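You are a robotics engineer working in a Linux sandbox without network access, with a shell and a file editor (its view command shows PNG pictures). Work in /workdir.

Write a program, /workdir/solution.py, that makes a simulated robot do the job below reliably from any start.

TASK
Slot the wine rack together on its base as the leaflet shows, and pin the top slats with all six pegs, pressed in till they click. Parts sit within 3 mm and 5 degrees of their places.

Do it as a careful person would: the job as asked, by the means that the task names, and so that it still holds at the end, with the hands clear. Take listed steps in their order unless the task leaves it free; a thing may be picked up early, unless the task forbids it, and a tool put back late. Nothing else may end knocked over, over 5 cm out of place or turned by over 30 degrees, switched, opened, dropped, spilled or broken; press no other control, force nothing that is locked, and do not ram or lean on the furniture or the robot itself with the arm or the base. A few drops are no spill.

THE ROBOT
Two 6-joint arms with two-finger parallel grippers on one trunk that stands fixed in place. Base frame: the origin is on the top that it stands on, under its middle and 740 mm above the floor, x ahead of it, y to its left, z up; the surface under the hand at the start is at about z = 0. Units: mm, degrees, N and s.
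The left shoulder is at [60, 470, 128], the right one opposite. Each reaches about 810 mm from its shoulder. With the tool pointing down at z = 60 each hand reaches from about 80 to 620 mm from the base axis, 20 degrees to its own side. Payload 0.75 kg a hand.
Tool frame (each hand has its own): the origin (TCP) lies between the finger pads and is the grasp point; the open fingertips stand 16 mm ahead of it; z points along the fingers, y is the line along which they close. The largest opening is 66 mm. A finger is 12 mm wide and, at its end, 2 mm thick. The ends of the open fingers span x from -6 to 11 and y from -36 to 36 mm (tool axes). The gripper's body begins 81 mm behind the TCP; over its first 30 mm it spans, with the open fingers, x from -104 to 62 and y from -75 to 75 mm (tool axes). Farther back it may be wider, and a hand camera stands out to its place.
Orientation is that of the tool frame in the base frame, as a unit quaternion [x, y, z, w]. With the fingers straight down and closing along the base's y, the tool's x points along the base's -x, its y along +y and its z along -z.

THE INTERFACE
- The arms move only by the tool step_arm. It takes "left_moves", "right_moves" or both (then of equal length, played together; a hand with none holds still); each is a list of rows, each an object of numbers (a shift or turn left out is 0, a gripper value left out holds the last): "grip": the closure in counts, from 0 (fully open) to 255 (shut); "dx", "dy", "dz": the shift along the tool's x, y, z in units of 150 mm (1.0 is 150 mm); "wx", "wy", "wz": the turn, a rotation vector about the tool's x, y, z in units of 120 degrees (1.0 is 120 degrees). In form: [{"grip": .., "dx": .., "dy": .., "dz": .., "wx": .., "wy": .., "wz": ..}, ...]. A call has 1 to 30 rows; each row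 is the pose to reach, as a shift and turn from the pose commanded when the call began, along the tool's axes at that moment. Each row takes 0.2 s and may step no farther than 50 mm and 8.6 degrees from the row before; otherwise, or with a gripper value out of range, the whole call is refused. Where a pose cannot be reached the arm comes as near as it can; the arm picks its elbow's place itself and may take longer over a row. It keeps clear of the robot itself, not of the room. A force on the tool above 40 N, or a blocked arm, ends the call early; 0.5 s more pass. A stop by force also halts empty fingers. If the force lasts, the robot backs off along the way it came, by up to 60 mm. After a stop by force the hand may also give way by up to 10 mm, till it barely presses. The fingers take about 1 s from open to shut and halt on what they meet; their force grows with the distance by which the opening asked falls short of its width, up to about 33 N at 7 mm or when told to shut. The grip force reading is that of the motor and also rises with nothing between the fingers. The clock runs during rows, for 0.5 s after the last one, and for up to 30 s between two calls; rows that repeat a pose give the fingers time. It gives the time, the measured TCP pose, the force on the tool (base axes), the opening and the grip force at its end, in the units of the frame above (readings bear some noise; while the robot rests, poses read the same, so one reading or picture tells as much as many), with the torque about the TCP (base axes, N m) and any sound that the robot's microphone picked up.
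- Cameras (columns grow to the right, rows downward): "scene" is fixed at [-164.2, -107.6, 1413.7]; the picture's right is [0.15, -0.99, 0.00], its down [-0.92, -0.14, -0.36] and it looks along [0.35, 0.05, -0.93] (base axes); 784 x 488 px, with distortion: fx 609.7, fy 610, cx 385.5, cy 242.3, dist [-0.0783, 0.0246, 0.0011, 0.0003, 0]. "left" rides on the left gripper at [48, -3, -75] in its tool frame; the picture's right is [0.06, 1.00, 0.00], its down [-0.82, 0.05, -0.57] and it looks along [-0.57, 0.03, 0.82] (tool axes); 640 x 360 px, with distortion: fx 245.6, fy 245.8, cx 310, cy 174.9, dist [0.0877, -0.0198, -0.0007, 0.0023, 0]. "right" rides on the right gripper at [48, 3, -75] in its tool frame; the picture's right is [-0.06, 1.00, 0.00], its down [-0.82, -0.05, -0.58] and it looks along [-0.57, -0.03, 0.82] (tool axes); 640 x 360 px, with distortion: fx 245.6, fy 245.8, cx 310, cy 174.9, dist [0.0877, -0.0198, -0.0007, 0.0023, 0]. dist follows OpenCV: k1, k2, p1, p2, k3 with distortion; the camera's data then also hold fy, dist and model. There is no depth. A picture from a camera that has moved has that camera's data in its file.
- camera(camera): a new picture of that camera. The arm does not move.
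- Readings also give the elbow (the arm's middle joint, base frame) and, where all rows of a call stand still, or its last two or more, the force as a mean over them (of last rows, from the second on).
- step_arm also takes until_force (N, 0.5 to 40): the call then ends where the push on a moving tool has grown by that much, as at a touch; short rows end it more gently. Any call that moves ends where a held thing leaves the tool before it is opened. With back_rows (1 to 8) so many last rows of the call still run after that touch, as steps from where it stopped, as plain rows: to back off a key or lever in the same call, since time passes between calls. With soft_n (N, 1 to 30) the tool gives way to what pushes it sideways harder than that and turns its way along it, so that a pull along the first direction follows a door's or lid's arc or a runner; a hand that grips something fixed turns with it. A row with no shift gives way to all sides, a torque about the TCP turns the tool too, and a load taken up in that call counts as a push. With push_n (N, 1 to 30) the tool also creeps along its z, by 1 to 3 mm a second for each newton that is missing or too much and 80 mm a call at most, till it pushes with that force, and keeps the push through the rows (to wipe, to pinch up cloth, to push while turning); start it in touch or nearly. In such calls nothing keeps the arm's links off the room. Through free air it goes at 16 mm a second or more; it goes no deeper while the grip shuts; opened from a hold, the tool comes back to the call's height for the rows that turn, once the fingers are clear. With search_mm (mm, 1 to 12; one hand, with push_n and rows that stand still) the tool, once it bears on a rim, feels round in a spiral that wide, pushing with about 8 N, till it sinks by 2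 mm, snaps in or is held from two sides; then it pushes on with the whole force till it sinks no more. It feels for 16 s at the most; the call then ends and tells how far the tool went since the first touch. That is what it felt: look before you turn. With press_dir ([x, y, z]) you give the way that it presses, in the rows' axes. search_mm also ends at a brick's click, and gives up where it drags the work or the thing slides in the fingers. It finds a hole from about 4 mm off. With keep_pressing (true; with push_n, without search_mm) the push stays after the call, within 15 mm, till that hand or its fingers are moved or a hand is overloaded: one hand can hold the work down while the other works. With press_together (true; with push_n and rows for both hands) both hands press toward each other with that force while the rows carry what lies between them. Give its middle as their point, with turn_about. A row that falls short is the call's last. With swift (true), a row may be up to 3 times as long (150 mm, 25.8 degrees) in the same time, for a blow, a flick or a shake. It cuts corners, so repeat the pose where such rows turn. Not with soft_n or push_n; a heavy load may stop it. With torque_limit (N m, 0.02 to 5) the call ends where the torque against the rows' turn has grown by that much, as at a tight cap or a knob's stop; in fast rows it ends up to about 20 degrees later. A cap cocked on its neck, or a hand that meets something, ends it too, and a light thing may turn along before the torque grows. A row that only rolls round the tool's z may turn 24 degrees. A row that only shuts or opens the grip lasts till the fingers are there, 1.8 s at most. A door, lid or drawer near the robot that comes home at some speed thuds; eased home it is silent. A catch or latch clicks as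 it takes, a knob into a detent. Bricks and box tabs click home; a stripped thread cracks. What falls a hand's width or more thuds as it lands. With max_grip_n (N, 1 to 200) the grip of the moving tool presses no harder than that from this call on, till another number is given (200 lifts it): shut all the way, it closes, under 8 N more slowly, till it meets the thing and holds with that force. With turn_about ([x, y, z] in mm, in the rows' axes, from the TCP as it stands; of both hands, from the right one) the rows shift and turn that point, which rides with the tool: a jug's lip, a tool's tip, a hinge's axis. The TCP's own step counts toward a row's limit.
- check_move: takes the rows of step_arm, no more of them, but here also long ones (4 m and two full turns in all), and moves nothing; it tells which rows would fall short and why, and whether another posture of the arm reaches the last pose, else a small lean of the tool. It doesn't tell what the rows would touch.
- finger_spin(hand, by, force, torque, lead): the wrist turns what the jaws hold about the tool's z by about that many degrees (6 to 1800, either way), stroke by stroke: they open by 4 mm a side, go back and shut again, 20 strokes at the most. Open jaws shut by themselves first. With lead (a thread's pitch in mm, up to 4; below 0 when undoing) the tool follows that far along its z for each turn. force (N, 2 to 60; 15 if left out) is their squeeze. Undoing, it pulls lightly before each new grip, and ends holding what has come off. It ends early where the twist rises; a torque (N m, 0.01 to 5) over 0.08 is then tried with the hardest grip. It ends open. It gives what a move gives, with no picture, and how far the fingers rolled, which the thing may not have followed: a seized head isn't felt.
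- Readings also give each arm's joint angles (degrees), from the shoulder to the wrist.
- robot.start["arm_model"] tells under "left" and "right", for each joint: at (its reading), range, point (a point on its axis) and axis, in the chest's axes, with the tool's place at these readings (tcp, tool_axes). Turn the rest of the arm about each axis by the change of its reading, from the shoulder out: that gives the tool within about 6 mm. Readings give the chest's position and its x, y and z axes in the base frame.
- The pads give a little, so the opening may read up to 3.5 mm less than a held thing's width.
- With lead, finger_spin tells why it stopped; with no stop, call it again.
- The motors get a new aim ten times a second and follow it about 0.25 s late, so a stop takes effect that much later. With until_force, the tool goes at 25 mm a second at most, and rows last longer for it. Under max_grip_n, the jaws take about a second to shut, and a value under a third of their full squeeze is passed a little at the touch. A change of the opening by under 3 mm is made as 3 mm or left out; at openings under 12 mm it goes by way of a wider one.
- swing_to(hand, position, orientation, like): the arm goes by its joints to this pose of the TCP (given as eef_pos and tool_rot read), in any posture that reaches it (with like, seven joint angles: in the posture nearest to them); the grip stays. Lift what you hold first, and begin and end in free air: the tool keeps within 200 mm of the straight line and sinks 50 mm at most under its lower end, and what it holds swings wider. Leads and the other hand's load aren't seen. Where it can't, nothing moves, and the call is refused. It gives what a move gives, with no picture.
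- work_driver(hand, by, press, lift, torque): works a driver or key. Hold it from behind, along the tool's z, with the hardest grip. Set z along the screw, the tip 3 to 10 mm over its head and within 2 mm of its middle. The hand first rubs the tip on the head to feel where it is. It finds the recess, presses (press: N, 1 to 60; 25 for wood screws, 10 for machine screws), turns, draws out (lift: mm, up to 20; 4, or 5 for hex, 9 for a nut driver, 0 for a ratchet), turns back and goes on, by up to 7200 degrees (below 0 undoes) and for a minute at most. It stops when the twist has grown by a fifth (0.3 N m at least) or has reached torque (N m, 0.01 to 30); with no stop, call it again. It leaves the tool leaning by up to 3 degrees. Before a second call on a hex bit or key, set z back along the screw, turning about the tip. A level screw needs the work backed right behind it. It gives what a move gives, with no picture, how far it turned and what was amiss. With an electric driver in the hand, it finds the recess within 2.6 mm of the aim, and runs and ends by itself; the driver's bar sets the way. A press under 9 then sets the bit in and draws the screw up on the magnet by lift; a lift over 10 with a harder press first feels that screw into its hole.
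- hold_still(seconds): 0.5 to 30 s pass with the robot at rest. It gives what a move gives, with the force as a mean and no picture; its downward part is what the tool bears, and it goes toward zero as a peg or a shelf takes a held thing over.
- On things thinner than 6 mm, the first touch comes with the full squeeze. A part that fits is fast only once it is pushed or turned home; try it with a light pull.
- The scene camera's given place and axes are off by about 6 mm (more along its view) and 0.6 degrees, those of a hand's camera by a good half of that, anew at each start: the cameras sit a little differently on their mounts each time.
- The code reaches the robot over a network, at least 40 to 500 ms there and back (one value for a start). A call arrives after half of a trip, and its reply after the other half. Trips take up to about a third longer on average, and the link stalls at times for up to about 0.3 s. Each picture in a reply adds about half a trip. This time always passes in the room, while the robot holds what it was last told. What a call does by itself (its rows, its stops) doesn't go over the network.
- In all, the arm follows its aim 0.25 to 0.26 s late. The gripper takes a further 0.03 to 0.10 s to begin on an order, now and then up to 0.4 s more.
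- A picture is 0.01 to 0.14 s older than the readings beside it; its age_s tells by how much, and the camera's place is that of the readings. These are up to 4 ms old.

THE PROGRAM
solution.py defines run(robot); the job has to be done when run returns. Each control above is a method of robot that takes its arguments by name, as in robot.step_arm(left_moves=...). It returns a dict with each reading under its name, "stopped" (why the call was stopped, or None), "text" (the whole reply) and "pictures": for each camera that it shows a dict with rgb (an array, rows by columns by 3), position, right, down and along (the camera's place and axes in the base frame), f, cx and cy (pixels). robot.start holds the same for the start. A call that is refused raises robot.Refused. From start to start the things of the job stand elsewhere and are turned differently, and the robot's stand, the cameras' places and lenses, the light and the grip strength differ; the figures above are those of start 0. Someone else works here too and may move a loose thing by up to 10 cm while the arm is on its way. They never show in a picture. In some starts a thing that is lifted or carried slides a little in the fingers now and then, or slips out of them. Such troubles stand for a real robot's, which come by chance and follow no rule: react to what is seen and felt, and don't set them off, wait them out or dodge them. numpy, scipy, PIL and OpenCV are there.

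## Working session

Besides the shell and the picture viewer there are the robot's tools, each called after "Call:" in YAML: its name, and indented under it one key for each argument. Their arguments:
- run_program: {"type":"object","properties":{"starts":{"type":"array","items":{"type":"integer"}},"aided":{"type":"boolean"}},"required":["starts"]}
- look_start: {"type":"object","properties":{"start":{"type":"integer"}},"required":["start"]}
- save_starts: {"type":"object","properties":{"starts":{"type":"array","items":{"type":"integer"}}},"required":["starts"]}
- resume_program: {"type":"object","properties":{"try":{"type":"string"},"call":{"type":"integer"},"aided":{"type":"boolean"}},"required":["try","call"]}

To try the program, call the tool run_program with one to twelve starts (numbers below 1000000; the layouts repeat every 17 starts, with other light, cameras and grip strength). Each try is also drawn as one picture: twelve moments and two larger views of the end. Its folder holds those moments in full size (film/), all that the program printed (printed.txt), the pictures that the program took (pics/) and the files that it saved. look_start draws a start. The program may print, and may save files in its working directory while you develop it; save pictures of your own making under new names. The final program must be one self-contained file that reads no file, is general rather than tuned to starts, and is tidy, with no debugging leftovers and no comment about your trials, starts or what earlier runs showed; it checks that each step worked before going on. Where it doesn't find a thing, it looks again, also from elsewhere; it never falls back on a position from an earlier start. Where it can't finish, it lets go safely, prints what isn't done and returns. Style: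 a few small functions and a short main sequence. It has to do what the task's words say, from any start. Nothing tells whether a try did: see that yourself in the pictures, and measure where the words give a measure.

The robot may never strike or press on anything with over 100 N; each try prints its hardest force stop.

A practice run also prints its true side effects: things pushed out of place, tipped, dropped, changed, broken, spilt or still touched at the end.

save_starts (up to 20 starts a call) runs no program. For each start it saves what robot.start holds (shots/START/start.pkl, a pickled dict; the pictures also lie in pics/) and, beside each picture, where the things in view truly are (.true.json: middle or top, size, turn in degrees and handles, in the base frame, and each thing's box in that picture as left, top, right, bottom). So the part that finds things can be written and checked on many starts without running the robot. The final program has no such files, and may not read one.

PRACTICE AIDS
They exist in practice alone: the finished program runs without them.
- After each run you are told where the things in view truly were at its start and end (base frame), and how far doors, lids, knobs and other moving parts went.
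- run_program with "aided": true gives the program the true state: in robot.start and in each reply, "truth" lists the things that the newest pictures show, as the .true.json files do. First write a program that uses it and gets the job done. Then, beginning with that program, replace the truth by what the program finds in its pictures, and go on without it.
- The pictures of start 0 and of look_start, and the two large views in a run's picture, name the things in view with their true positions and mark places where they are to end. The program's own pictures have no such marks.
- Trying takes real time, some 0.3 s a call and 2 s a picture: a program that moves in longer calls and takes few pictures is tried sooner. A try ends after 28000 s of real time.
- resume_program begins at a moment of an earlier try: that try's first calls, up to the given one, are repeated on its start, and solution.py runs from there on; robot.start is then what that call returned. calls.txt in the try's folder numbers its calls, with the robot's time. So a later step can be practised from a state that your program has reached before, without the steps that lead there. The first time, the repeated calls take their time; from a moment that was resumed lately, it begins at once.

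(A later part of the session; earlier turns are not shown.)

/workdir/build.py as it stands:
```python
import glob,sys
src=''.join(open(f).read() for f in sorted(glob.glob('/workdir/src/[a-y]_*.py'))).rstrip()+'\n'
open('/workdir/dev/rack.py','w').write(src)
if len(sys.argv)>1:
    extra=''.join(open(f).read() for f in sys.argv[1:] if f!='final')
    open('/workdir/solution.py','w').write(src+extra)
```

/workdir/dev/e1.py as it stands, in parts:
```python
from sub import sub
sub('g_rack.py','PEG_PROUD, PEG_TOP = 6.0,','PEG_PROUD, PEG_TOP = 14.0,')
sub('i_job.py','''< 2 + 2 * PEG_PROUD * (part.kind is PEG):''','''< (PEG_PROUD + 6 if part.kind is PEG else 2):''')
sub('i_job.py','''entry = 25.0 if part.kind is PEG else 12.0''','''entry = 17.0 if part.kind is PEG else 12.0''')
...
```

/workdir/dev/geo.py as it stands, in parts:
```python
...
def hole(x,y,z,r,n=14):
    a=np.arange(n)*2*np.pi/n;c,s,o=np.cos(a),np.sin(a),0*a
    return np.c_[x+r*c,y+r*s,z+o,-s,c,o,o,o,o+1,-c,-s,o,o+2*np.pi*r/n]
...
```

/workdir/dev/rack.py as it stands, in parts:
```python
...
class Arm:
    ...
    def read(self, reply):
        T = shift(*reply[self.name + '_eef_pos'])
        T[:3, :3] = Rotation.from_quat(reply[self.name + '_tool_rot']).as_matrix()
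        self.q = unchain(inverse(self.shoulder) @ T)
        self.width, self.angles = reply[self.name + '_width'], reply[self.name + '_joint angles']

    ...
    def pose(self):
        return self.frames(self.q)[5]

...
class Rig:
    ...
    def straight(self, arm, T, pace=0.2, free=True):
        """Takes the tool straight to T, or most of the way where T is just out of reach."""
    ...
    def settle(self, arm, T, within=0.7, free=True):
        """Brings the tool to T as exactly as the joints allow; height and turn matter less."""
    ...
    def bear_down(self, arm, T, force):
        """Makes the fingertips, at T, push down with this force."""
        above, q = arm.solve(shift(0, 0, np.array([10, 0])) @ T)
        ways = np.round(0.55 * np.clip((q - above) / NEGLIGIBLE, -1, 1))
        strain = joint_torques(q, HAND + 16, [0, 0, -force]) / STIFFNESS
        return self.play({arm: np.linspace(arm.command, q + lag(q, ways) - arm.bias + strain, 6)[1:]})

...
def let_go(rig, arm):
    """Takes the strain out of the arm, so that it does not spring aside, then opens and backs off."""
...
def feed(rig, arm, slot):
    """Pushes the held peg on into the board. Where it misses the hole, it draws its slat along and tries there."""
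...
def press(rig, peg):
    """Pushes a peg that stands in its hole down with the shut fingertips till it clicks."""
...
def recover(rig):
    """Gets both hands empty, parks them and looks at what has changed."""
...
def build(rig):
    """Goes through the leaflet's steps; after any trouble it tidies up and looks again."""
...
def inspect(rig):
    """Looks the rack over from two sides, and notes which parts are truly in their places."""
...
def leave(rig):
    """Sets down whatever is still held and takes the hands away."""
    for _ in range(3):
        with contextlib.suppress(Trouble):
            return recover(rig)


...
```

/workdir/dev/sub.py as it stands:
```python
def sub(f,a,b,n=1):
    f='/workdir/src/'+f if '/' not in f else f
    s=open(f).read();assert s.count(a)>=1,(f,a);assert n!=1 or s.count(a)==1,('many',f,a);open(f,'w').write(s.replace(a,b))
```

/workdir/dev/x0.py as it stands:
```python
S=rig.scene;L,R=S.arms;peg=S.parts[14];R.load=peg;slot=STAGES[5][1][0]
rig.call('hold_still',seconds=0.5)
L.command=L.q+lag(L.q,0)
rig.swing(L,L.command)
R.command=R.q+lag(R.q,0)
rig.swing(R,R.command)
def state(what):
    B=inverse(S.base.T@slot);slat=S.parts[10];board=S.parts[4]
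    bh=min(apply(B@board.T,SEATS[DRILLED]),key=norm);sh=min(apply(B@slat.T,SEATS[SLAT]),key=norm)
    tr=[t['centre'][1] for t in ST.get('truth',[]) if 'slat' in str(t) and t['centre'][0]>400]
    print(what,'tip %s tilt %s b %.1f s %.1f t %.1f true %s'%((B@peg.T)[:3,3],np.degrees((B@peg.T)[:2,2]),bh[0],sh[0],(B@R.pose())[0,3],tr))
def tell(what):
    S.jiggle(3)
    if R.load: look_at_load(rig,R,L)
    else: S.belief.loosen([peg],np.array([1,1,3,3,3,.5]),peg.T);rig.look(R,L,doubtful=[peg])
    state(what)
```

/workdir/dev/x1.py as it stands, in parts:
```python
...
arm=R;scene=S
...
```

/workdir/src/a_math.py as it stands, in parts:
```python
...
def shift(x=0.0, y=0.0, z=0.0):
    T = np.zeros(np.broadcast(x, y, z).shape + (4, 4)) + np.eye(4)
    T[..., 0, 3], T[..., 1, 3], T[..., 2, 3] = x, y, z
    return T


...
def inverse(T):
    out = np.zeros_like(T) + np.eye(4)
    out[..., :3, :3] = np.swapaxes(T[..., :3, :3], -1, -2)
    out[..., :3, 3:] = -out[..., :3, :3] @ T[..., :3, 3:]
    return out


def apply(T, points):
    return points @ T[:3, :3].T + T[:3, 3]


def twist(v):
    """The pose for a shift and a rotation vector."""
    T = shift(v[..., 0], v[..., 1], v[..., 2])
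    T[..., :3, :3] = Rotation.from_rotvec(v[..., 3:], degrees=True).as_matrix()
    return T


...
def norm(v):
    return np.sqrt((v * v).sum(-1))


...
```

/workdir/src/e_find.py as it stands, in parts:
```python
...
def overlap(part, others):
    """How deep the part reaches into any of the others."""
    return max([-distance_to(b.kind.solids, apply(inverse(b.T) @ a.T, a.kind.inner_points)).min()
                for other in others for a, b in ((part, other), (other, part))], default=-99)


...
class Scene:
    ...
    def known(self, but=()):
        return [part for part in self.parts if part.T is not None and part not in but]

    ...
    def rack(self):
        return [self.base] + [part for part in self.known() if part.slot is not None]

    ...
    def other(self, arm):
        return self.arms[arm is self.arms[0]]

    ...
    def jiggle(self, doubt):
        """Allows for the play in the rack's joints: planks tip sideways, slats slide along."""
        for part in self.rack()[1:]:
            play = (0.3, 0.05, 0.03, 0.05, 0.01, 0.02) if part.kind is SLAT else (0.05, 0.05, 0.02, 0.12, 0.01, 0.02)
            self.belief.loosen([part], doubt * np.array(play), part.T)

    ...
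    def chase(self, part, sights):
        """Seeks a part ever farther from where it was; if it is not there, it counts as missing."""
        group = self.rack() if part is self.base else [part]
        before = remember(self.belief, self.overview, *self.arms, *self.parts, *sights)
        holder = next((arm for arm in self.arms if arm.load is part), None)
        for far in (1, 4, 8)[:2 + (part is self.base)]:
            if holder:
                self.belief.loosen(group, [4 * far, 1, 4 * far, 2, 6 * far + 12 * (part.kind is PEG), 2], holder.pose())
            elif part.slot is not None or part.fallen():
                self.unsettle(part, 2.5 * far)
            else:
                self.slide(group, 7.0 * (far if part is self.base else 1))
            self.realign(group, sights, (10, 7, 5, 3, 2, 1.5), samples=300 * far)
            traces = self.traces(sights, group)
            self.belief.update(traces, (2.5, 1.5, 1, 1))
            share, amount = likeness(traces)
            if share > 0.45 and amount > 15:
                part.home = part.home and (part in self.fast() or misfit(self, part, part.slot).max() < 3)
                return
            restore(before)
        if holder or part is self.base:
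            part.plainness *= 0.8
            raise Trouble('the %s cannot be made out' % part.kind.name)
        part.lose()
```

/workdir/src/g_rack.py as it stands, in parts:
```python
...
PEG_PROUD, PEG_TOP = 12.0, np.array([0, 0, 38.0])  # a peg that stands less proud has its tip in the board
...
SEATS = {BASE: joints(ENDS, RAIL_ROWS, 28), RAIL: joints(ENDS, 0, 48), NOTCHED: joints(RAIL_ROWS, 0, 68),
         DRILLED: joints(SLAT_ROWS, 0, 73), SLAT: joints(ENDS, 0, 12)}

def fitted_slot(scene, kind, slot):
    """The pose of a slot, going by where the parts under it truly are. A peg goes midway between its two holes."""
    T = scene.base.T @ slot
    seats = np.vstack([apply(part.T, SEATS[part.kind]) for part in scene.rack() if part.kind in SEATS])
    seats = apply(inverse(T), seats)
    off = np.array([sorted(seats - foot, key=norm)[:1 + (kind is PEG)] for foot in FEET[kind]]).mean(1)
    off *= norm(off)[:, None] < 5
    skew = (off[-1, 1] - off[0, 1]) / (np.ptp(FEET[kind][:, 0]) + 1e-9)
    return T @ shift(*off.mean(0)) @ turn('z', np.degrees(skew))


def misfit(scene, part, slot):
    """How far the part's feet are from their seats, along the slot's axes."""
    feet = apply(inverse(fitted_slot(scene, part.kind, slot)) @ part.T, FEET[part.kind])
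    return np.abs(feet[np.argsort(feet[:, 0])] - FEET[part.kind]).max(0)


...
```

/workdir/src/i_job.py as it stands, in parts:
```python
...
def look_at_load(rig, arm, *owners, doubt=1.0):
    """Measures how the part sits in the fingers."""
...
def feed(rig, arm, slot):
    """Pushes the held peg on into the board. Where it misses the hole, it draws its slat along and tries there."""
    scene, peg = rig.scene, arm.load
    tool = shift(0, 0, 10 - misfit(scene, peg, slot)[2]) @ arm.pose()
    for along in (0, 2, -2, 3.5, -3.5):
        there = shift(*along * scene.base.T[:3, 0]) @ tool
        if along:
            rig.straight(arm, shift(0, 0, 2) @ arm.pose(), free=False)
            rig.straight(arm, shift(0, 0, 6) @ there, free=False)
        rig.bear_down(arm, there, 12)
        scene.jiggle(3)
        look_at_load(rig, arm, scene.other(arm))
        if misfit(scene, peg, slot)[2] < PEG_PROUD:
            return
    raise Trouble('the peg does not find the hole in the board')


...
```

Call:
resume_program:
  try: "040_start160"
  call: 637
  aided: true

```text
start 160: the program ran to its end; ended at 1053 s after 35 calls; force stops 0; side effects: rack peg5 is still touched; picture: runs/045_start160/film.png
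truly, at the start (base frame, mm): wine rack base middle [371.0, 27.0, 18.0], turned -89.0 degrees; scalloped rail middle [217.0, 382.0, 28.0], turned -95.0 degrees; scalloped rail middle [290.0, 286.0, 28.0], turned -83.0 degrees; notched side board middle [226.0, -192.0, 38.0], turned -85.0 degrees; notched side board middle [294.0, -198.0, 38.0], turned -91.0 degrees; scalloped rail middle [360.0, 348.0, 28.0], turned 93.0 degrees; scalloped rail middle [166.0, 119.0, 28.0], turned 91.0 degrees; drilled side board middle [360.0, -225.0, 38.0], turned -88.0 degrees; drilled side board middle [404.0, -211.0, 38.0], turned -86.0 degrees; top slat middle [220.0, 82.0, 6.0], turned -90.0 degrees; top slat middle [442.0, 328.0, 6.0], turned -93.0 degrees; top slat middle [376.0, -365.0, 6.0], turned -1.0 degrees; oak peg middle [176.0, -216.0, 6.0], turned 68.0 degrees; oak peg middle [122.0, -68.0, 6.0], turned -52.0 degrees; oak peg middle [464.0, -425.0, 6.0], turned 17.0 degrees; oak peg middle [242.0, -463.0, 6.0], turned 147.0 degrees
truly, at the end (base frame, mm): wine rack base middle [371.0, 27.0, 18.0], turned -89.0 degrees; scalloped rail middle [430.0, 26.0, 148.0], turned 91.0 degrees; scalloped rail middle [314.0, 25.0, 148.0], turned -89.0 degrees; notched side board middle [371.0, 131.0, 98.0], turned 1.0 degrees; notched side board middle [373.0, -79.0, 98.0], turned -179.0 degrees; scalloped rail middle [430.0, 27.0, 48.0], turned 91.0 degrees; scalloped rail middle [313.0, 25.0, 48.0], turned 91.0 degrees; drilled side board middle [370.0, 130.0, 198.0], turned 1.0 degrees; drilled side board middle [373.0, -80.0, 198.0], turned -179.0 degrees; top slat middle [425.0, 24.0, 240.0], turned -88.0 degrees; top slat middle [315.0, 23.0, 239.0], turned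 -89.0 degrees; top slat middle [371.0, 25.0, 239.0], turned -89.0 degrees; oak peg middle [373.0, -81.0, 238.0], turned -76.0 degrees; oak peg middle [122.0, -68.0, 6.0], turned -52.0 degrees; oak peg middle [317.0, -81.0, 238.0], turned -102.0 degrees; oak peg middle [242.0, -463.0, 6.0], turned 147.0 degrees
[642] start tip [ 0.5  0.4 14.5] tilt [-3.6 -1.6] b -0.8 s 0.2 t -8.2 true [31.0]
[645] pushed tip [-1.2  0.6 14.2] tilt [-4.5 -0.2] b -0.9 s 1.4 t -10.0 true [30.0]
[648] up tip [-0.9  1.2 15.3] tilt [-5.6 -0.6] b -0.7 s 0.9 t -10.7 true [29.0]
[651] drawn -2 tip [-1.7  0.2 16. ] tilt [-4.6 -0.2] b -0.7 s 1.0 t -10.5 true [29.0]
[654] pushed tip [ 0.1  1.5 13.9] tilt [-7.8 -1.3] b -0.9 s 1.1 t -10.9 true [29.0]
[657] up tip [-1.1  1.2 15.6] tilt [-6.4 -0.5] b -0.8 s 0.7 t -11.3 true [28.0]
[660] drawn -4 tip [-3.2  0.2 16.2] tilt [-5.5 -0.7] b -0.3 s -0.6 t -12.8 true [27.0]
[663] pushed tip [-4.4  0.6 12.5] tilt [-5.7 -0.3] b -0.7 s -0.6 t -14.1 true [25.0]
[666] up tip [-5.7  0.8 13.5] tilt [-4.1 -0.7] b -1.4 s -2.0 t -14.4 true [24.0]
[669] drawn -6 tip [-5.6  0.4 14. ] tilt [-3.6 -0.8] b -1.6 s -2.8 t -13.6 true [25.0]
[672] pushed tip [-6.1  1.  11.9] tilt [-4.5 -0.6] b -2.2 s -3.3 t -15.2 true [24.0]
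calls 672 clock 1052.5 cpu 2
home n2 n3 d4 d5 r6 r7 r8 r9 s10 s11 s12 p15 p16 p17
```

```bash
cd /workdir; sed -n 1,95p src/a_math.py | grep -n "def \|\"\"\"" ; grep -n "def righted" -A14 src/b_shapes.py; ./e <<'E'
from sub import sub
sub('g_rack.py','''def fitted_slot(scene, kind, slot):
    """The pose of a slot, going by where the parts under it truly are. A peg goes midway between its two holes."""
    T = scene.base.T @ slot
    seats = np.vstack([apply(part.T, SEATS[part.kind]) for part in scene.rack() if part.kind in SEATS])
    seats = apply(inverse(T), seats)
''','''def seats_from(scene, T):
    """All the places where the rack bears further parts, as seen from T."""
    return np.vstack([apply(inverse(T) @ part.T, SEATS[part.kind]) for part in scene.rack() if part.kind in SEATS])


def way_to_hole(scene, slot):
    """The way along the slat from its hole at this peg's slot to the hole in the board."""
    seats = seats_from(scene, scene.base.T @ slot)
    board, slat = (seats[np.argmin(norm(seats - [0, 0, z]))] for z in (14, 26))
    return np.sign(board[0] - slat[0]) * scene.base.T[:3, 0]


def fitted_slot(scene, kind, slot):
    """The pose of a slot, going by where the parts under it truly are. A peg goes midway between its two holes."""
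    T = scene.base.T @ slot
    seats = seats_from(scene, T)
''')
sub('i_job.py','''    """Pushes the held peg on into the board. Where it misses the hole, it draws its slat along and tries there."""
    scene, peg = rig.scene, arm.load
    tool = shift(0, 0, 10 - misfit(scene, peg, slot)[2]) @ arm.pose()
    for along in (0, 2, -2, 3.5, -3.5):
        there = shift(*along * scene.base.T[:3, 0]) @ tool
        if along:
            rig.straight(arm, shift(0, 0, 2) @ arm.pose(), free=False)
            rig.straight(arm, shift(0, 0, 6) @ there, free=False)
        rig.bear_down(arm, there, 12)
        scene.jiggle(3)
        look_at_load(rig, arm, scene.other(arm))
        if misfit(scene, peg, slot)[2] < PEG_PROUD:
            return
''','''    """Pushes the held peg on into the board. Where it sticks, it is set upright and draws its slat towards the hole."""
    scene, peg = rig.scene, arm.load
    tool, height = arm.pose(), misfit(scene, peg, slot)[2]
    for _ in range(7):
        rig.bear_down(arm, shift(0, 0, 10 - height) @ tool, 12)
        scene.jiggle(3)
        look_at_load(rig, arm, scene.other(arm))
        height = misfit(scene, peg, slot)[2]
        if height < PEG_PROUD:
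            return
        tool = shift(*2 * (height > 13.2) * way_to_hole(scene, slot)) @ upright(peg.T) @ inverse(arm.grip)
        rig.straight(arm, shift(0, 0, 2) @ arm.pose(), free=False)
        rig.settle(arm, shift(0, 0, 2) @ tool, 1.0, free=False)
''')
sub('e_find.py','''            if share > 0.45 and amount > 15:
                part.home''','''            twins = [other for other in self.known([part]) if other.kind is part.kind]
            if share > 0.45 and amount > 15 and (holder or overlap(part, twins) < 2.5):
                part.home''')
E
cat src/a_math.py | sed -n 20,95p
```

```text
1:"""Builds the wine rack: rails, notched boards, rails, drilled boards, slats, pegs.
8:"""
23:    """A step did not work out."""
27:    """An arm cannot get to where it is wanted."""
31:    """A move was cut short by a force, or by a load that left the hand."""
36:def shift(x=0.0, y=0.0, z=0.0):
42:def turn(axis, degrees):
51:def inverse(T):
58:def apply(T, points):
62:def twist(v):
63:    """The pose for a shift and a rotation vector."""
69:def untwist(T):
73:def carry_over(T):
74:    """Maps a small twist in the parent's axes to the same motion in the axes of T."""
79:def norm(v):
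83:def unit(v):
87:def pointing(x, y, z, heading=0.0, lean=0.0, spin=0.0):
88:    """A tool pose with the fingers down, leaning towards a heading."""
92:def combinations(*ranges):
128:    def righted(self, T):
129-        """A part that is the same either way up never counts as upside down."""
130-        return np.where(self in REVERSIBLE and T[..., 2:3, 2:3] < -0.7, T @ self.flip, T)
131-
132-
133-def distance_to(solids, points):
134-    return np.min([solid.distance(apply(inverse(solid.T), points)) for solid in solids], 0)
135-
136-
137-BOARD_CUTS = notch(RAIL_GAP) + notch(-RAIL_GAP)
138-RAIL_CUTS = notch(HALF_SPAN) + scallop(44) + scallop(-44) + notch(-HALF_SPAN)
139-GROOVES = [p for k in (1, 0, -1) for p in notch(k * SLAT_PITCH, 40.6, 3)]
140-PEG_SHAFT, PEG_HEAD = [(2.5, 0), (4, 3), (4, 26)], [(8, 26), (8, 36.5), (6.5, 38)]
141-
142-BASE = Kind('base', LIGHT, [plank(195, 15.5, 160)] + [


class Trouble(Exception):
    """A step did not work out."""


class NoWay(Trouble):
    """An arm cannot get to where it is wanted."""


class Stopped(Trouble):
    """A move was cut short by a force, or by a load that left the hand."""


# ---------------------------------------------------------------- poses

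def shift(x=0.0, y=0.0, z=0.0):
    T = np.zeros(np.broadcast(x, y, z).shape + (4, 4)) + np.eye(4)
    T[..., 0, 3], T[..., 1, 3], T[..., 2, 3] = x, y, z
    return T


def turn(axis, degrees):
    a = np.radians(degrees)
    i, j = {'x': (1, 2), 'y': (2, 0), 'z': (0, 1)}[axis]
    T = np.zeros(np.shape(a) + (4, 4)) + np.eye(4)
    T[..., i, i] = T[..., j, j] = np.cos(a)
    T[..., j, i], T[..., i, j] = np.sin(a), -np.sin(a)
    return T


def inverse(T):
    out = np.zeros_like(T) + np.eye(4)
    out[..., :3, :3] = np.swapaxes(T[..., :3, :3], -1, -2)
    out[..., :3, 3:] = -out[..., :3, :3] @ T[..., :3, 3:]
    return out


def apply(T, points):
    return points @ T[:3, :3].T + T[:3, 3]


def twist(v):
    """The pose for a shift and a rotation vector."""
    T = shift(v[..., 0], v[..., 1], v[..., 2])
    T[..., :3, :3] = Rotation.from_rotvec(v[..., 3:], degrees=True).as_matrix()
    return T


def untwist(T):
    return np.concatenate([T[..., :3, 3], Rotation.from_matrix(T[..., :3, :3]).as_rotvec(degrees=True)], -1)


def carry_over(T):
    """Maps a small twist in the parent's axes to the same motion in the axes of T."""
    R = T[:3, :3].T
    return np.block([[R, np.radians(R @ np.cross(np.eye(3), T[:3, 3]).T)], [np.zeros((3, 3)), R]])


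def norm(v):
    return np.sqrt((v * v).sum(-1))


def unit(v):
    return v / (norm(v)[..., None] + 1e-12)


def pointing(x, y, z, heading=0.0, lean=0.0, spin=0.0):
    """A tool pose with the fingers down, leaning towards a heading."""
    return shift(x, y, z) @ turn('z', heading) @ turn('y', 180 - np.asarray(lean)) @ turn('z', spin)


def combinations(*ranges):
    return [a.ravel() for a in np.meshgrid(*ranges, indexing='ij')]
```

```bash
cd /workdir; ./e <<'E'
from sub import sub
sub('a_math.py','''def carry_over(T):''','''def upright(T):
    """A pose that leans a little, turned about its origin so that its z points up."""
    return T @ twist(np.r_[0, 0, 0, np.degrees(np.cross([0, 0, 1], T[2, :3]))])


def carry_over(T):''')
sub('e_find.py','overlap(part, twins) < 2.5','overlap(part, twins) < 2')
E
cat > dev/x1.py <<'E'
exec(open('/workdir/dev/x0.py').read())
tell('start')
G=feed.__globals__;orig=G['look_at_load']
def lal(*a,**k): orig(*a,**k);state(' ')
G['look_at_load']=lal
def attempt():
    try: feed(rig,R,slot);print('IN')
    except Trouble as e: print('FAIL',e)
attempt()
for off in (-4.5,4.5,-6,6):
    rig.straight(R,shift(0,0,2)@R.pose(),free=False)
    tool=upright(peg.T)@inverse(R.grip);h=misfit(S,peg,slot)[2]
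    rig.settle(R,shift(0,0,17-h)@tool,1.0,free=False)
    rig.settle(R,shift(*off*S.base.T[:3,0])@shift(0,0,17-h)@tool,1.0,free=False)
    tell('off %g'%off)
    attempt()
E
```

```text
(no output)
```

Call:
resume_program:
  try: "040_start160"
  call: 637
  aided: true

```text
start 160: the program ran to its end; ended at 1103 s after 75 calls; force stops 0; side effects: rack peg5 is still touched; picture: runs/046_start160/film.png
truly, at the start (base frame, mm): wine rack base middle [371.0, 27.0, 18.0], turned -89.0 degrees; scalloped rail middle [217.0, 382.0, 28.0], turned -95.0 degrees; scalloped rail middle [290.0, 286.0, 28.0], turned -83.0 degrees; notched side board middle [226.0, -192.0, 38.0], turned -85.0 degrees; notched side board middle [294.0, -198.0, 38.0], turned -91.0 degrees; scalloped rail middle [360.0, 348.0, 28.0], turned 93.0 degrees; scalloped rail middle [166.0, 119.0, 28.0], turned 91.0 degrees; drilled side board middle [360.0, -225.0, 38.0], turned -88.0 degrees; drilled side board middle [404.0, -211.0, 38.0], turned -86.0 degrees; top slat middle [220.0, 82.0, 6.0], turned -90.0 degrees; top slat middle [442.0, 328.0, 6.0], turned -93.0 degrees; top slat middle [376.0, -365.0, 6.0], turned -1.0 degrees; oak peg middle [176.0, -216.0, 6.0], turned 68.0 degrees; oak peg middle [122.0, -68.0, 6.0], turned -52.0 degrees; oak peg middle [464.0, -425.0, 6.0], turned 17.0 degrees; oak peg middle [242.0, -463.0, 6.0], turned 147.0 degrees
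truly, at the end (base frame, mm): wine rack base middle [371.0, 27.0, 18.0], turned -89.0 degrees; scalloped rail middle [429.0, 26.0, 148.0], turned 90.0 degrees; scalloped rail middle [313.0, 26.0, 148.0], turned -90.0 degrees; notched side board middle [370.0, 131.0, 98.0], turned 0.0 degrees; notched side board middle [372.0, -79.0, 98.0], turned -179.0 degrees; scalloped rail middle [429.0, 27.0, 48.0], turned 91.0 degrees; scalloped rail middle [313.0, 25.0, 48.0], turned 91.0 degrees; drilled side board middle [370.0, 131.0, 198.0], turned 0.0 degrees; drilled side board middle [371.0, -80.0, 198.0], turned -180.0 degrees; top slat middle [421.0, 23.0, 242.0], turned -87.0 degrees; top slat middle [315.0, 24.0, 239.0], turned -90.0 degrees; top slat middle [370.0, 24.0, 239.0], turned -90.0 degrees; oak peg middle [371.0, -82.0, 239.0], turned -76.0 degrees; oak peg middle [122.0, -68.0, 6.0], turned -52.0 degrees; oak peg middle [315.0, -82.0, 238.0], turned -103.0 degrees; oak peg middle [242.0, -463.0, 6.0], turned 147.0 degrees
[642] start tip [ 0.4  0.7 14.5] tilt [-3.9 -2.3] b -0.8 s 0.2 t -8.2 true [31.0]
[645]   tip [ 2.1  0.4 14.1] tilt [-9.7 -0.1] b -0.9 s 1.3 t -10.0 true [29.0]
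[652]   tip [-4.1  1.5 10. ] tilt [ 4.1 -2.3] b -0.9 s 0.5 t -6.6 true [27.0]
[652] IN
[665] off -4.5 tip [-11.4   1.8  14.9] tilt [ 5.8 -0.5] b -1.0 s 0.5 t -13.1 true [22.0]
[668]   tip [-9.4  1.8 10. ] tilt [2.  1.5] b -1.1 s -5.3 t -13.8 true [22.0]
[668] IN
[678] off 4.5 tip [-6.2 -0.8 14.9] tilt [2.2 3. ] b -0.6 s -2.3 t -10.8 true [25.0]
[681]   tip [-6.8  0.6 10.5] tilt [0.7 1.2] b -1.1 s -3.2 t -12.3 true [23.0]
[681] IN
[694] off -6 tip [-9.7  1.1 17.1] tilt [ 5.1 -1.8] b -1.1 s -3.7 t -13.1 true [18.0]
[697]   tip [-8.6  1.4 10.9] tilt [-0.1  0.5] b -1.4 s -5.0 t -15.1 true [17.0]
[697] IN
[709] off 6 tip [-7.8 -0.8 16. ] tilt [1.3 2.8] b -1.1 s -5.0 t -13.1 true [24.0]
[712]   tip [-10.    1.   11.1] tilt [1.4 2. ] b -1.5 s -4.5 t -14.9 true [23.0]
[712] IN
calls 712 clock 1102.8 cpu 3
home n2 n3 d4 d5 r6 r7 r8 r9 s11 s12 p15 p16 p17
```

```bash
cd /workdir; cat > dev/x1.py <<'E'
exec(open('/workdir/dev/x0.py').read())
tell('start')
G=feed.__globals__;orig=G['look_at_load']
def lal(*a,**k): orig(*a,**k);state(' ')
G['look_at_load']=lal
def attempt():
    try: feed(rig,R,slot);print('IN')
    except Trouble as e: print('FAIL',e)
X=S.base.T[:3,0]
tool = shift(0, 0, 10 - misfit(S, peg, slot)[2]) @ R.pose()
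rig.bear_down(R,tool,12)
rig.straight(R, shift(0, 0, 2) @ R.pose(), free=False)
rig.straight(R, shift(0, 0, 6) @ shift(*2*X)@tool, free=False)
attempt()
for off in (-3,3):
    h=misfit(S,peg,slot)[2];tool=shift(0,0,15.5-h)@R.pose()
    rig.settle(R,tool,0.7,free=False)
    rig.settle(R,shift(*off*X)@tool,0.7,free=False)
    tell('off %g'%off)
    attempt()
peg.slot=slot;let_go(rig,R);tell('let go')
try: press(rig,peg)
except Trouble as e: print(e)
tell('pressed')
E
```

```text
(no output)
```

Call:
resume_program:
  try: "040_start160"
  call: 637
  aided: true

```text
start 160: the program ran to its end; ended at 1102 s after 70 calls; force stops 0; side effects: none; picture: runs/047_start160/film.png
truly, at the start (base frame, mm): wine rack base middle [371.0, 27.0, 18.0], turned -89.0 degrees; scalloped rail middle [217.0, 382.0, 28.0], turned -95.0 degrees; scalloped rail middle [290.0, 286.0, 28.0], turned -83.0 degrees; notched side board middle [226.0, -192.0, 38.0], turned -85.0 degrees; notched side board middle [294.0, -198.0, 38.0], turned -91.0 degrees; scalloped rail middle [360.0, 348.0, 28.0], turned 93.0 degrees; scalloped rail middle [166.0, 119.0, 28.0], turned 91.0 degrees; drilled side board middle [360.0, -225.0, 38.0], turned -88.0 degrees; drilled side board middle [404.0, -211.0, 38.0], turned -86.0 degrees; top slat middle [220.0, 82.0, 6.0], turned -90.0 degrees; top slat middle [442.0, 328.0, 6.0], turned -93.0 degrees; top slat middle [376.0, -365.0, 6.0], turned -1.0 degrees; oak peg middle [176.0, -216.0, 6.0], turned 68.0 degrees; oak peg middle [122.0, -68.0, 6.0], turned -52.0 degrees; oak peg middle [464.0, -425.0, 6.0], turned 17.0 degrees; oak peg middle [242.0, -463.0, 6.0], turned 147.0 degrees
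truly, at the end (base frame, mm): wine rack base middle [371.0, 27.0, 18.0], turned -89.0 degrees; scalloped rail middle [429.0, 26.0, 148.0], turned 90.0 degrees; scalloped rail middle [313.0, 25.0, 148.0], turned -90.0 degrees; notched side board middle [370.0, 131.0, 98.0], turned 1.0 degrees; notched side board middle [372.0, -79.0, 98.0], turned -179.0 degrees; scalloped rail middle [429.0, 27.0, 48.0], turned 91.0 degrees; scalloped rail middle [313.0, 25.0, 48.0], turned 91.0 degrees; drilled side board middle [370.0, 132.0, 198.0], turned 0.0 degrees; drilled side board middle [371.0, -80.0, 198.0], turned -180.0 degrees; top slat middle [426.0, 25.0, 239.0], turned -90.0 degrees; top slat middle [314.0, 24.0, 239.0], turned -89.0 degrees; top slat middle [370.0, 25.0, 239.0], turned -89.0 degrees; oak peg middle [371.0, -80.0, 239.0], turned -76.0 degrees; oak peg middle [122.0, -68.0, 6.0], turned -52.0 degrees; oak peg middle [315.0, -80.0, 238.0], turned -103.0 degrees; oak peg middle [242.0, -463.0, 6.0], turned 147.0 degrees
[642] start tip [ 0.4  0.7 14.5] tilt [-3.9 -2.3] b -0.8 s 0.2 t -8.2 true [31.0]
[648]   tip [ 0.6  1.  14.8] tilt [-3.2  0.4] b -0.9 s 4.2 t -7.5 true [32.0]
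[653]   tip [-3.2  1.4 14.6] tilt [0.  1.6] b -0.9 s 3.2 t -8.9 true [30.0]
[659]   tip [-6.5  0.7 11.2] tilt [-0.9  1.3] b -1.2 s -3.0 t -13.3 true [25.0]
[659] IN
[671] off -3 tip [-8.4  0.6 12.9] tilt [-1.2  1.8] b -1.4 s -5.2 t -15.4 true [22.0]
[674]   tip [-9.   1.4 11.3] tilt [-0.5  1.1] b -2.0 s -4.7 t -15.1 true [22.0]
[674] IN
[685] off 3 tip [-8.4  0.4 14.4] tilt [2.8 2.3] b -1.8 s -4.8 t -12.4 true [25.0]
[688]   tip [-9.4  1.6 11.6] tilt [1. 1.] b -2.0 s -4.1 t -14.2 true [23.0]
[688] IN
[693] let go tip [-2.8 -0.2 11.2] tilt [-6.8  4. ] b -2.2 s -3.1 t -29.5 true [24.0]
[705] the peg has not clicked
[707] pressed tip [-2.2  0.5  8.9] tilt [-0.4  0.6] b -2.0 s -2.5 t -5.0 true [25.0]
calls 707 clock 1101.5 cpu 3
home n2 n3 d4 d5 r6 r7 r8 r9 s11 s12 p15 p16 p17
```

```bash
cd /workdir; tail -32 runs/047_start160/log.txt | cut -c1-220; cd runs/047_start160/ov; ls | tail -6; python3 - <<'E'
import cv2,glob,numpy as np
f=sorted(glob.glob('*.jpg'))[-6:]
ims=[cv2.resize(cv2.imread(x),(800,450)) for x in f]
for i,x in zip(ims,f): cv2.putText(i,x,(5,20),0,.7,(0,255,255),2)
cv2.imwrite('/tmp/p.png',np.vstack([np.hstack(ims[i:i+2]) for i in (0,2,4)]))
E
```

```text
[680 1073s]   straight r d [1.1 3.  1.3] err [-0.2 -0.8 -2.9] [-0.1 -0.2 -0.4] F [-3.3 -5.6 -5.3] CONTACT
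[681 1074s]   straight r d [0.2 0.8 2.9] err [-0.6 -0.2 -1.8] [-0.2 -0.5 -0. ] F [-2.3 -2.8 -3.8] CONTACT
[682 1076s]   straight r d [0.6 0.2 1.8] err [-0.6 -0.3 -1.6] [-0.1 -0.4 -0.1] F [ 2.7  3.1 -1.6] CONTACT
[683 1077s]   straight r d [0.6 0.3 1.6] err [-0.2  0.1 -1.6] [-0.2 -0.1 -0.2] F [ 3.2  4.6 -1.4] CONTACT
[685 1077s]   look r:0.73 l:0.63 | d4 [-0.2  0.4  0.1] 0.31/62 ; s11 [-0.5  0.9  0.1] 0.75/171 ; p14 [ 0.5 -1.  -0.1] 0.58/51 ; p16 [-0.4  0.4 -0.1] 0.42/38
[685 1077s] PRINT off 3 tip [-8.4  0.4 14.4] tilt [2.8 2.3] b -1.8 s -4.8 t -12.4 true [25.0]
[686 1079s]   bear r 12 err [-0.3 -1.9  0.3] F [6.2 5.4 9.2] lean 31
[688 1079s]   look r:0.76 l:0.65 | p14 [-0.4  0.2  0.4] 0.69/47
[688 1079s] PRINT   tip [-9.4  1.6 11.6] tilt [1. 1.] b -2.0 s -4.1 t -14.2 true [23.0]
[688 1079s] PRINT IN
[689 1080s]   straight r d [0. 0. 0.] err [0.  0.2 0.1] [0.1 0.1 0. ] F [3.2 3.1 1.9] CONTACT
[690 1081s]   grip r 23.3 -> 23.3
[691 1083s]   straight r d [-12.9 -15.1  44.4] err [ 0.4 -0.2 -0.6] [ 0.1  0.1 -0.1] F [ 1.   2.  -1.7] 
[693 1083s]   look r:0.77 l:0.68 | n2 [ 0.1  0.8 -0. ] 0.32/20 ; r7 [ 0.8  1.2 -0. ] 0.88/12 ; s10 [ 0.4  1.2 -0.1] 0.80/150 ; p14 [ 0.8  3.9 -0.7] 0.65/83
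[693 1083s] PRINT let go tip [-2.8 -0.2 11.2] tilt [-6.8  4. ] b -2.2 s -3.1 t -29.5 true [24.0]
[693 1083s] PRESS p14
[694 1085s]   grip r 0 -> 0.0
[695 1088s]   travel r [422.7 -81.9 312.9] err [-0.1 -1.6  0.8]
[695 1088s]   grip l 66.0 -> 66.0
[696 1090s]   watch l [430.9  20.2 325.5] 
[697 1090s]   look l:0.74 | 
[698 1092s]   straight r d [  0.2   1.3 -25.4] err [-0.1  0.6 -0.2] [-0.1 -0.1 -0.1] F [5.1 5.8 4.2] 
[699 1094s]   bear r 12 err [-2.  -1.4 -0.1] F [ 4.   5.6 12.1] lean 30
[700 1095s]   bear r 22 err [-3.2 -2.7  2.5] F [ 2.7  4.  18.2] lean 30
[701 1097s]   bear r 25 err [-3.6 -3.   3.1] F [ 1.3  1.6 20.2] lean 30
[702 1098s]   bear r 28 err [-3.2 -2.7  2.5] F [ 6.1  5.9 27.8] lean 30
[703 1100s]   bear r 31 err [-3.2 -3.   2.8] F [ 3.5  3.9 25.2] lean 30
[704 1102s]   straight r d [ 3.2  3.  33.1] err [-0.4  0.   0.7] [-0.1  0.2 -0.2] F [-4.  -5.  -4.9] 
[705 1102s]   look l:0.65 | d4 [-0.2  0.4  0. ] 0.48/50 ; s10 [-0.1  0.5  0. ] 0.31/55 ; p14 [-0.4 -0.1  1.2] 0.77/31
[705 1102s] PRINT the peg has not clicked
[707 1102s]   look r:0.65 l:0.66 | r7 [ 0.2 -0.1  0. ] 0.43/30 ; s10 [ 0.   0.4 -0. ] 0.33/115 ; s11 [ 0.1  1.1 -0. ] 0.77/114 ; p14 [0.2 0.8 0.4] 0.62/92
[707 1102s] PRINT pressed tip [-2.2  0.5  8.9] tilt [-0.4  0.6] b -2.0 s -2.5 t -5.0 true [25.0]
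0693_left.jpg
0693_right.jpg
0697_left.jpg
0705_left.jpg
0707_left.jpg
0707_right.jpg
```

View /tmp/p.png

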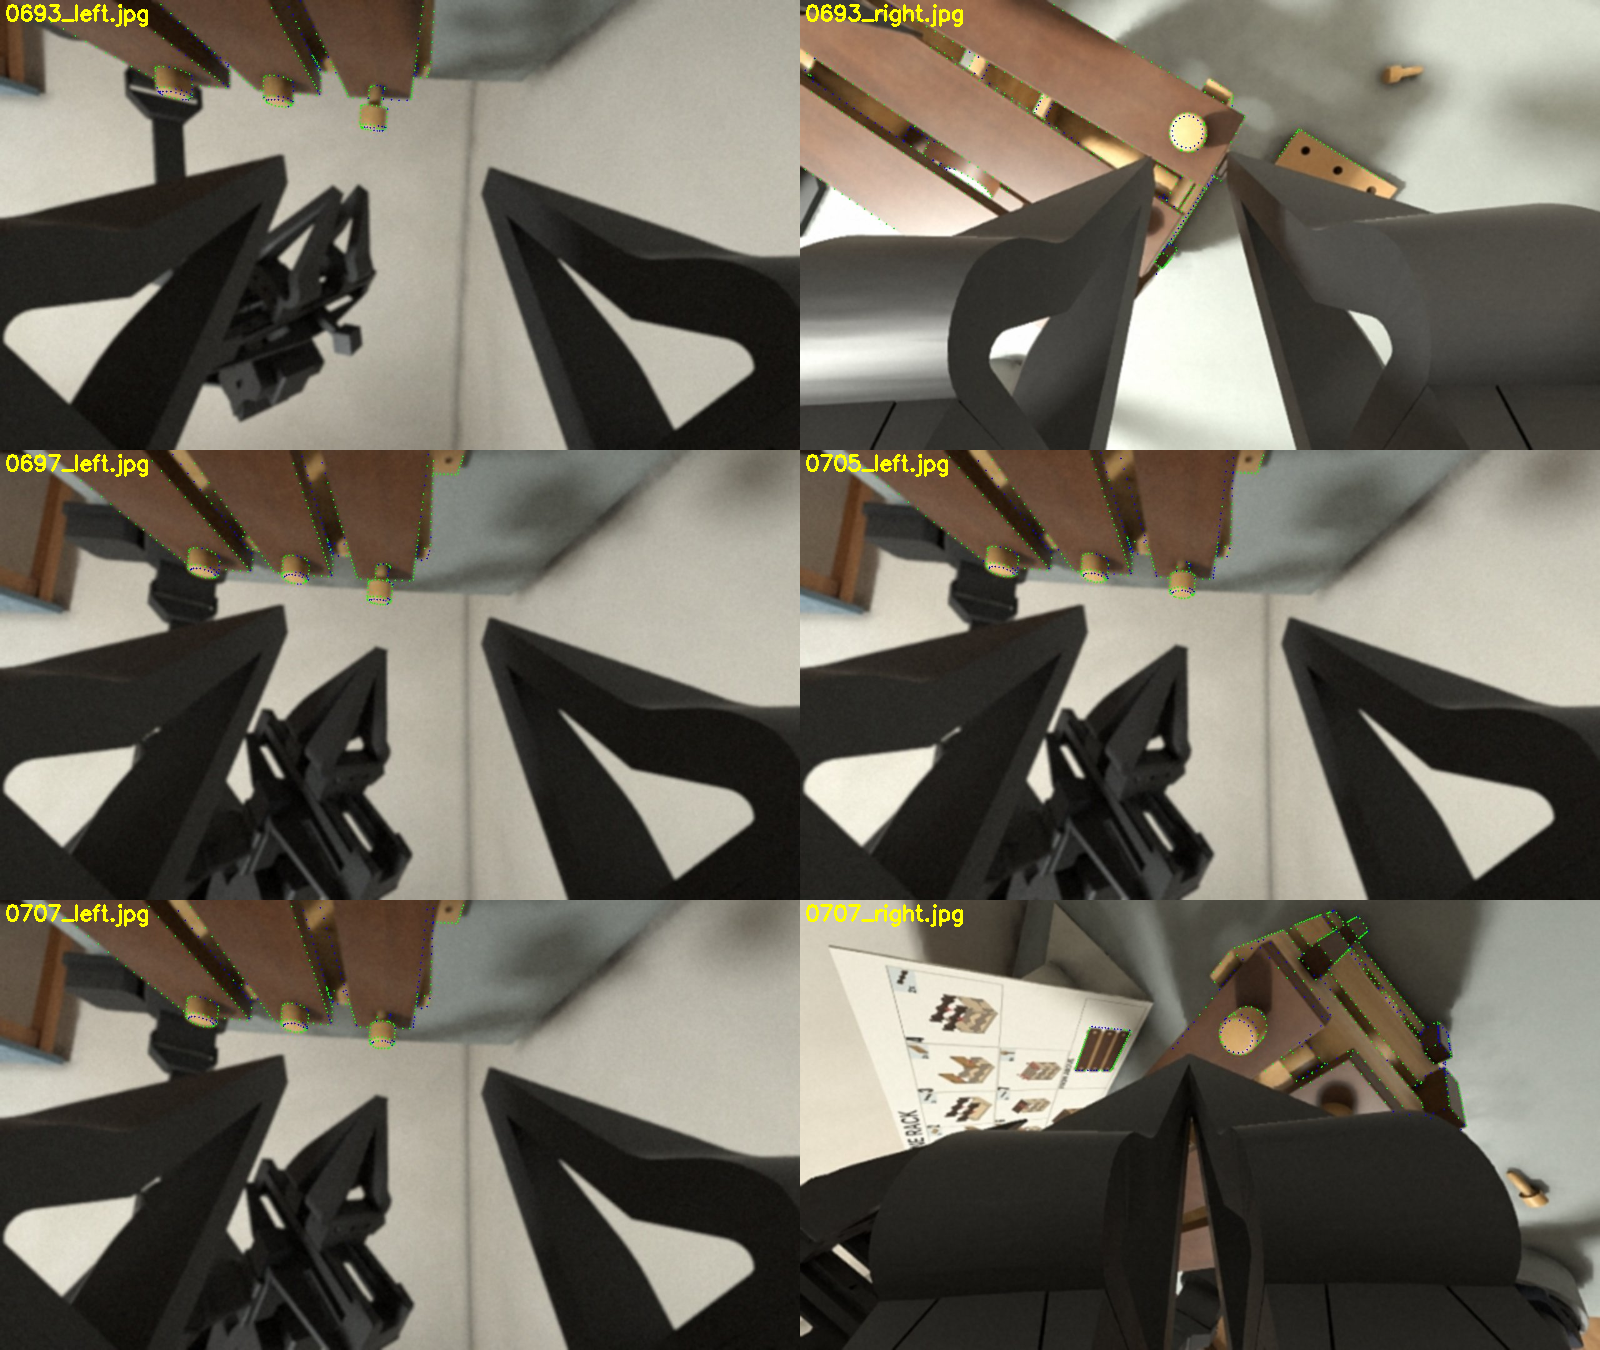

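```bash
cd /workdir; cat > dev/x1.py <<'E'
exec(open('/workdir/dev/x0.py').read())
tell('start')
try:
    feed(rig,R,slot);state('IN')
    peg.slot=slot;let_go(rig,R);tell('let go')
except Trouble as e: print('FAIL',e);recover(rig)
build(rig);inspect(rig);leave(rig)
E
sed -i 's/"overlays":true/"overlays":false/' dev/cfg.json
```

```text
(no output)
```

Call:
resume_program:
  try: "040_start160"
  call: 637

```text
start 160: the program ran to its end; ended at 1409 s after 206 calls; force stops 0; side effects: none; picture: runs/048_start160/film.png
truly, at the start (base frame, mm): wine rack base middle [371.0, 27.0, 18.0], turned -89.0 degrees; scalloped rail middle [217.0, 382.0, 28.0], turned -95.0 degrees; scalloped rail middle [290.0, 286.0, 28.0], turned -83.0 degrees; notched side board middle [226.0, -192.0, 38.0], turned -85.0 degrees; notched side board middle [294.0, -198.0, 38.0], turned -91.0 degrees; scalloped rail middle [360.0, 348.0, 28.0], turned 93.0 degrees; scalloped rail middle [166.0, 119.0, 28.0], turned 91.0 degrees; drilled side board middle [360.0, -225.0, 38.0], turned -88.0 degrees; drilled side board middle [404.0, -211.0, 38.0], turned -86.0 degrees; top slat middle [220.0, 82.0, 6.0], turned -90.0 degrees; top slat middle [442.0, 328.0, 6.0], turned -93.0 degrees; top slat middle [376.0, -365.0, 6.0], turned -1.0 degrees; oak peg middle [176.0, -216.0, 6.0], turned 68.0 degrees; oak peg middle [122.0, -68.0, 6.0], turned -52.0 degrees; oak peg middle [464.0, -425.0, 6.0], turned 17.0 degrees; oak peg middle [242.0, -463.0, 6.0], turned 147.0 degrees
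truly, at the end (base frame, mm): wine rack base middle [371.0, 27.0, 18.0], turned -89.0 degrees; scalloped rail middle [428.0, 28.0, 148.0], turned 91.0 degrees; scalloped rail middle [312.0, 26.0, 148.0], turned -89.0 degrees; notched side board middle [369.0, 132.0, 98.0], turned 1.0 degrees; notched side board middle [372.0, -78.0, 98.0], turned -179.0 degrees; scalloped rail middle [429.0, 27.0, 48.0], turned 91.0 degrees; scalloped rail middle [313.0, 26.0, 48.0], turned 91.0 degrees; drilled side board middle [368.0, 132.0, 198.0], turned 1.0 degrees; drilled side board middle [371.0, -78.0, 198.0], turned -179.0 degrees; top slat middle [426.0, 28.0, 239.0], turned -89.0 degrees; top slat middle [314.0, 26.0, 239.0], turned -89.0 degrees; top slat middle [369.0, 27.0, 239.0], turned -89.0 degrees; oak peg middle [371.0, -79.0, 239.0], turned -76.0 degrees; oak peg middle [368.0, 132.0, 238.0], turned 76.0 degrees; oak peg middle [315.0, -79.0, 238.0], turned -102.0 degrees; oak peg middle [424.0, 133.0, 238.0], turned 108.0 degrees
[642] start tip [ 0.4  0.7 14.5] tilt [-3.9 -2.3] b -0.8 s 0.2 t -8.2 true []
[652] IN tip [-5.   0.7  9.8] tilt [ 5.3 -0.6] b -1.0 s 0.2 t -6.5 true []
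[657] let go tip [-2.4  0.6  9.3] tilt [ 1.3 -0.3] b -1.1 s -0.9 t -16.8 true []
calls 843 clock 1408.3 cpu 13
home n2 n3 d4 d5 r6 r7 r8 r9 s10 s11 s12 p14 p15 p16 p17 p18 p19
```

```bash
cd /workdir; cp dev/cfg_normal.json dev/cfg.json; (cd dev; python3 t83.py | grep -E "^\(|s10|TROUBLE"); python3 build.py final; awk 'length>120{print FILENAME": "FNR}' solution.py; python3 -c "import ast;ast.parse(open('solution.py').read())"; diff bak/solution_040.py solution.py; cp solution.py bak/solution_049.py; cp -r src bak/src_049
```

```text
   s10 (array([  2.5, -52.2, 242.1]), array([-1. ,  5.3, 57. ])) [  0. -56. 233.] False
(675, 675)
   s10 (array([  2.4, -51.9, 242.1]), array([-1. ,  5.3, 57. ])) [  0. -56. 233.] False
(678, 680)
   s10 None False False
(685, 686)
   s10 None False False
(692, 693)
   s10 None False False
72a73,77
> def upright(T):
>     """A pose that leans a little, turned about its origin so that its z points up."""
>     return T @ twist(np.r_[0, 0, 0, np.degrees(np.cross([0, 0, 1], T[2, :3]))])
> 
> 
1170c1175,1176
<             if share > 0.45 and amount > 15:
---
>             twins = [other for other in self.known([part]) if other.kind is part.kind]
>             if share > 0.45 and amount > 15 and (holder or overlap(part, twins) < 2):
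1465a1472,1483
> def seats_from(scene, T):
>     """All the places where the rack bears further parts, as seen from T."""
>     return np.vstack([apply(inverse(T) @ part.T, SEATS[part.kind]) for part in scene.rack() if part.kind in SEATS])
> 
> 
> def way_to_hole(scene, slot):
>     """The way along the slat from its hole at this peg's slot to the hole in the board."""
>     seats = seats_from(scene, scene.base.T @ slot)
>     board, slat = (seats[np.argmin(norm(seats - [0, 0, z]))] for z in (14, 26))
>     return np.sign(board[0] - slat[0]) * scene.base.T[:3, 0]
> 
> 
1469,1470c1487
<     seats = np.vstack([apply(part.T, SEATS[part.kind]) for part in scene.rack() if part.kind in SEATS])
<     seats = apply(inverse(T), seats)
---
>     seats = seats_from(scene, T)
2065c2082
<     """Pushes the held peg on into the board. Where it misses the hole, it draws its slat along and tries there."""
---
>     """Pushes the held peg on into the board. Where it sticks, it is set upright and draws its slat towards the hole."""
2067,2073c2084,2086
<     tool = shift(0, 0, 10 - misfit(scene, peg, slot)[2]) @ arm.pose()
<     for along in (0, 2, -2, 3.5, -3.5):
<         there = shift(*along * scene.base.T[:3, 0]) @ tool
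<         if along:
<             rig.straight(arm, shift(0, 0, 2) @ arm.pose(), free=False)
<             rig.straight(arm, shift(0, 0, 6) @ there, free=False)
<         rig.bear_down(arm, there, 12)
---
>     tool, height = arm.pose(), misfit(scene, peg, slot)[2]
>     for _ in range(7):
>         rig.bear_down(arm, shift(0, 0, 10 - height) @ tool, 12)
2076c2089,2090
<         if misfit(scene, peg, slot)[2] < PEG_PROUD:
---
>         height = misfit(scene, peg, slot)[2]
>         if height < PEG_PROUD:
2077a2092,2094
>         tool = shift(*2 * (height > 13.2) * way_to_hole(scene, slot)) @ upright(peg.T) @ inverse(arm.grip)
>         rig.straight(arm, shift(0, 0, 2) @ arm.pose(), free=False)
>         rig.settle(arm, shift(0, 0, 2) @ tool, 1.0, free=False)
```

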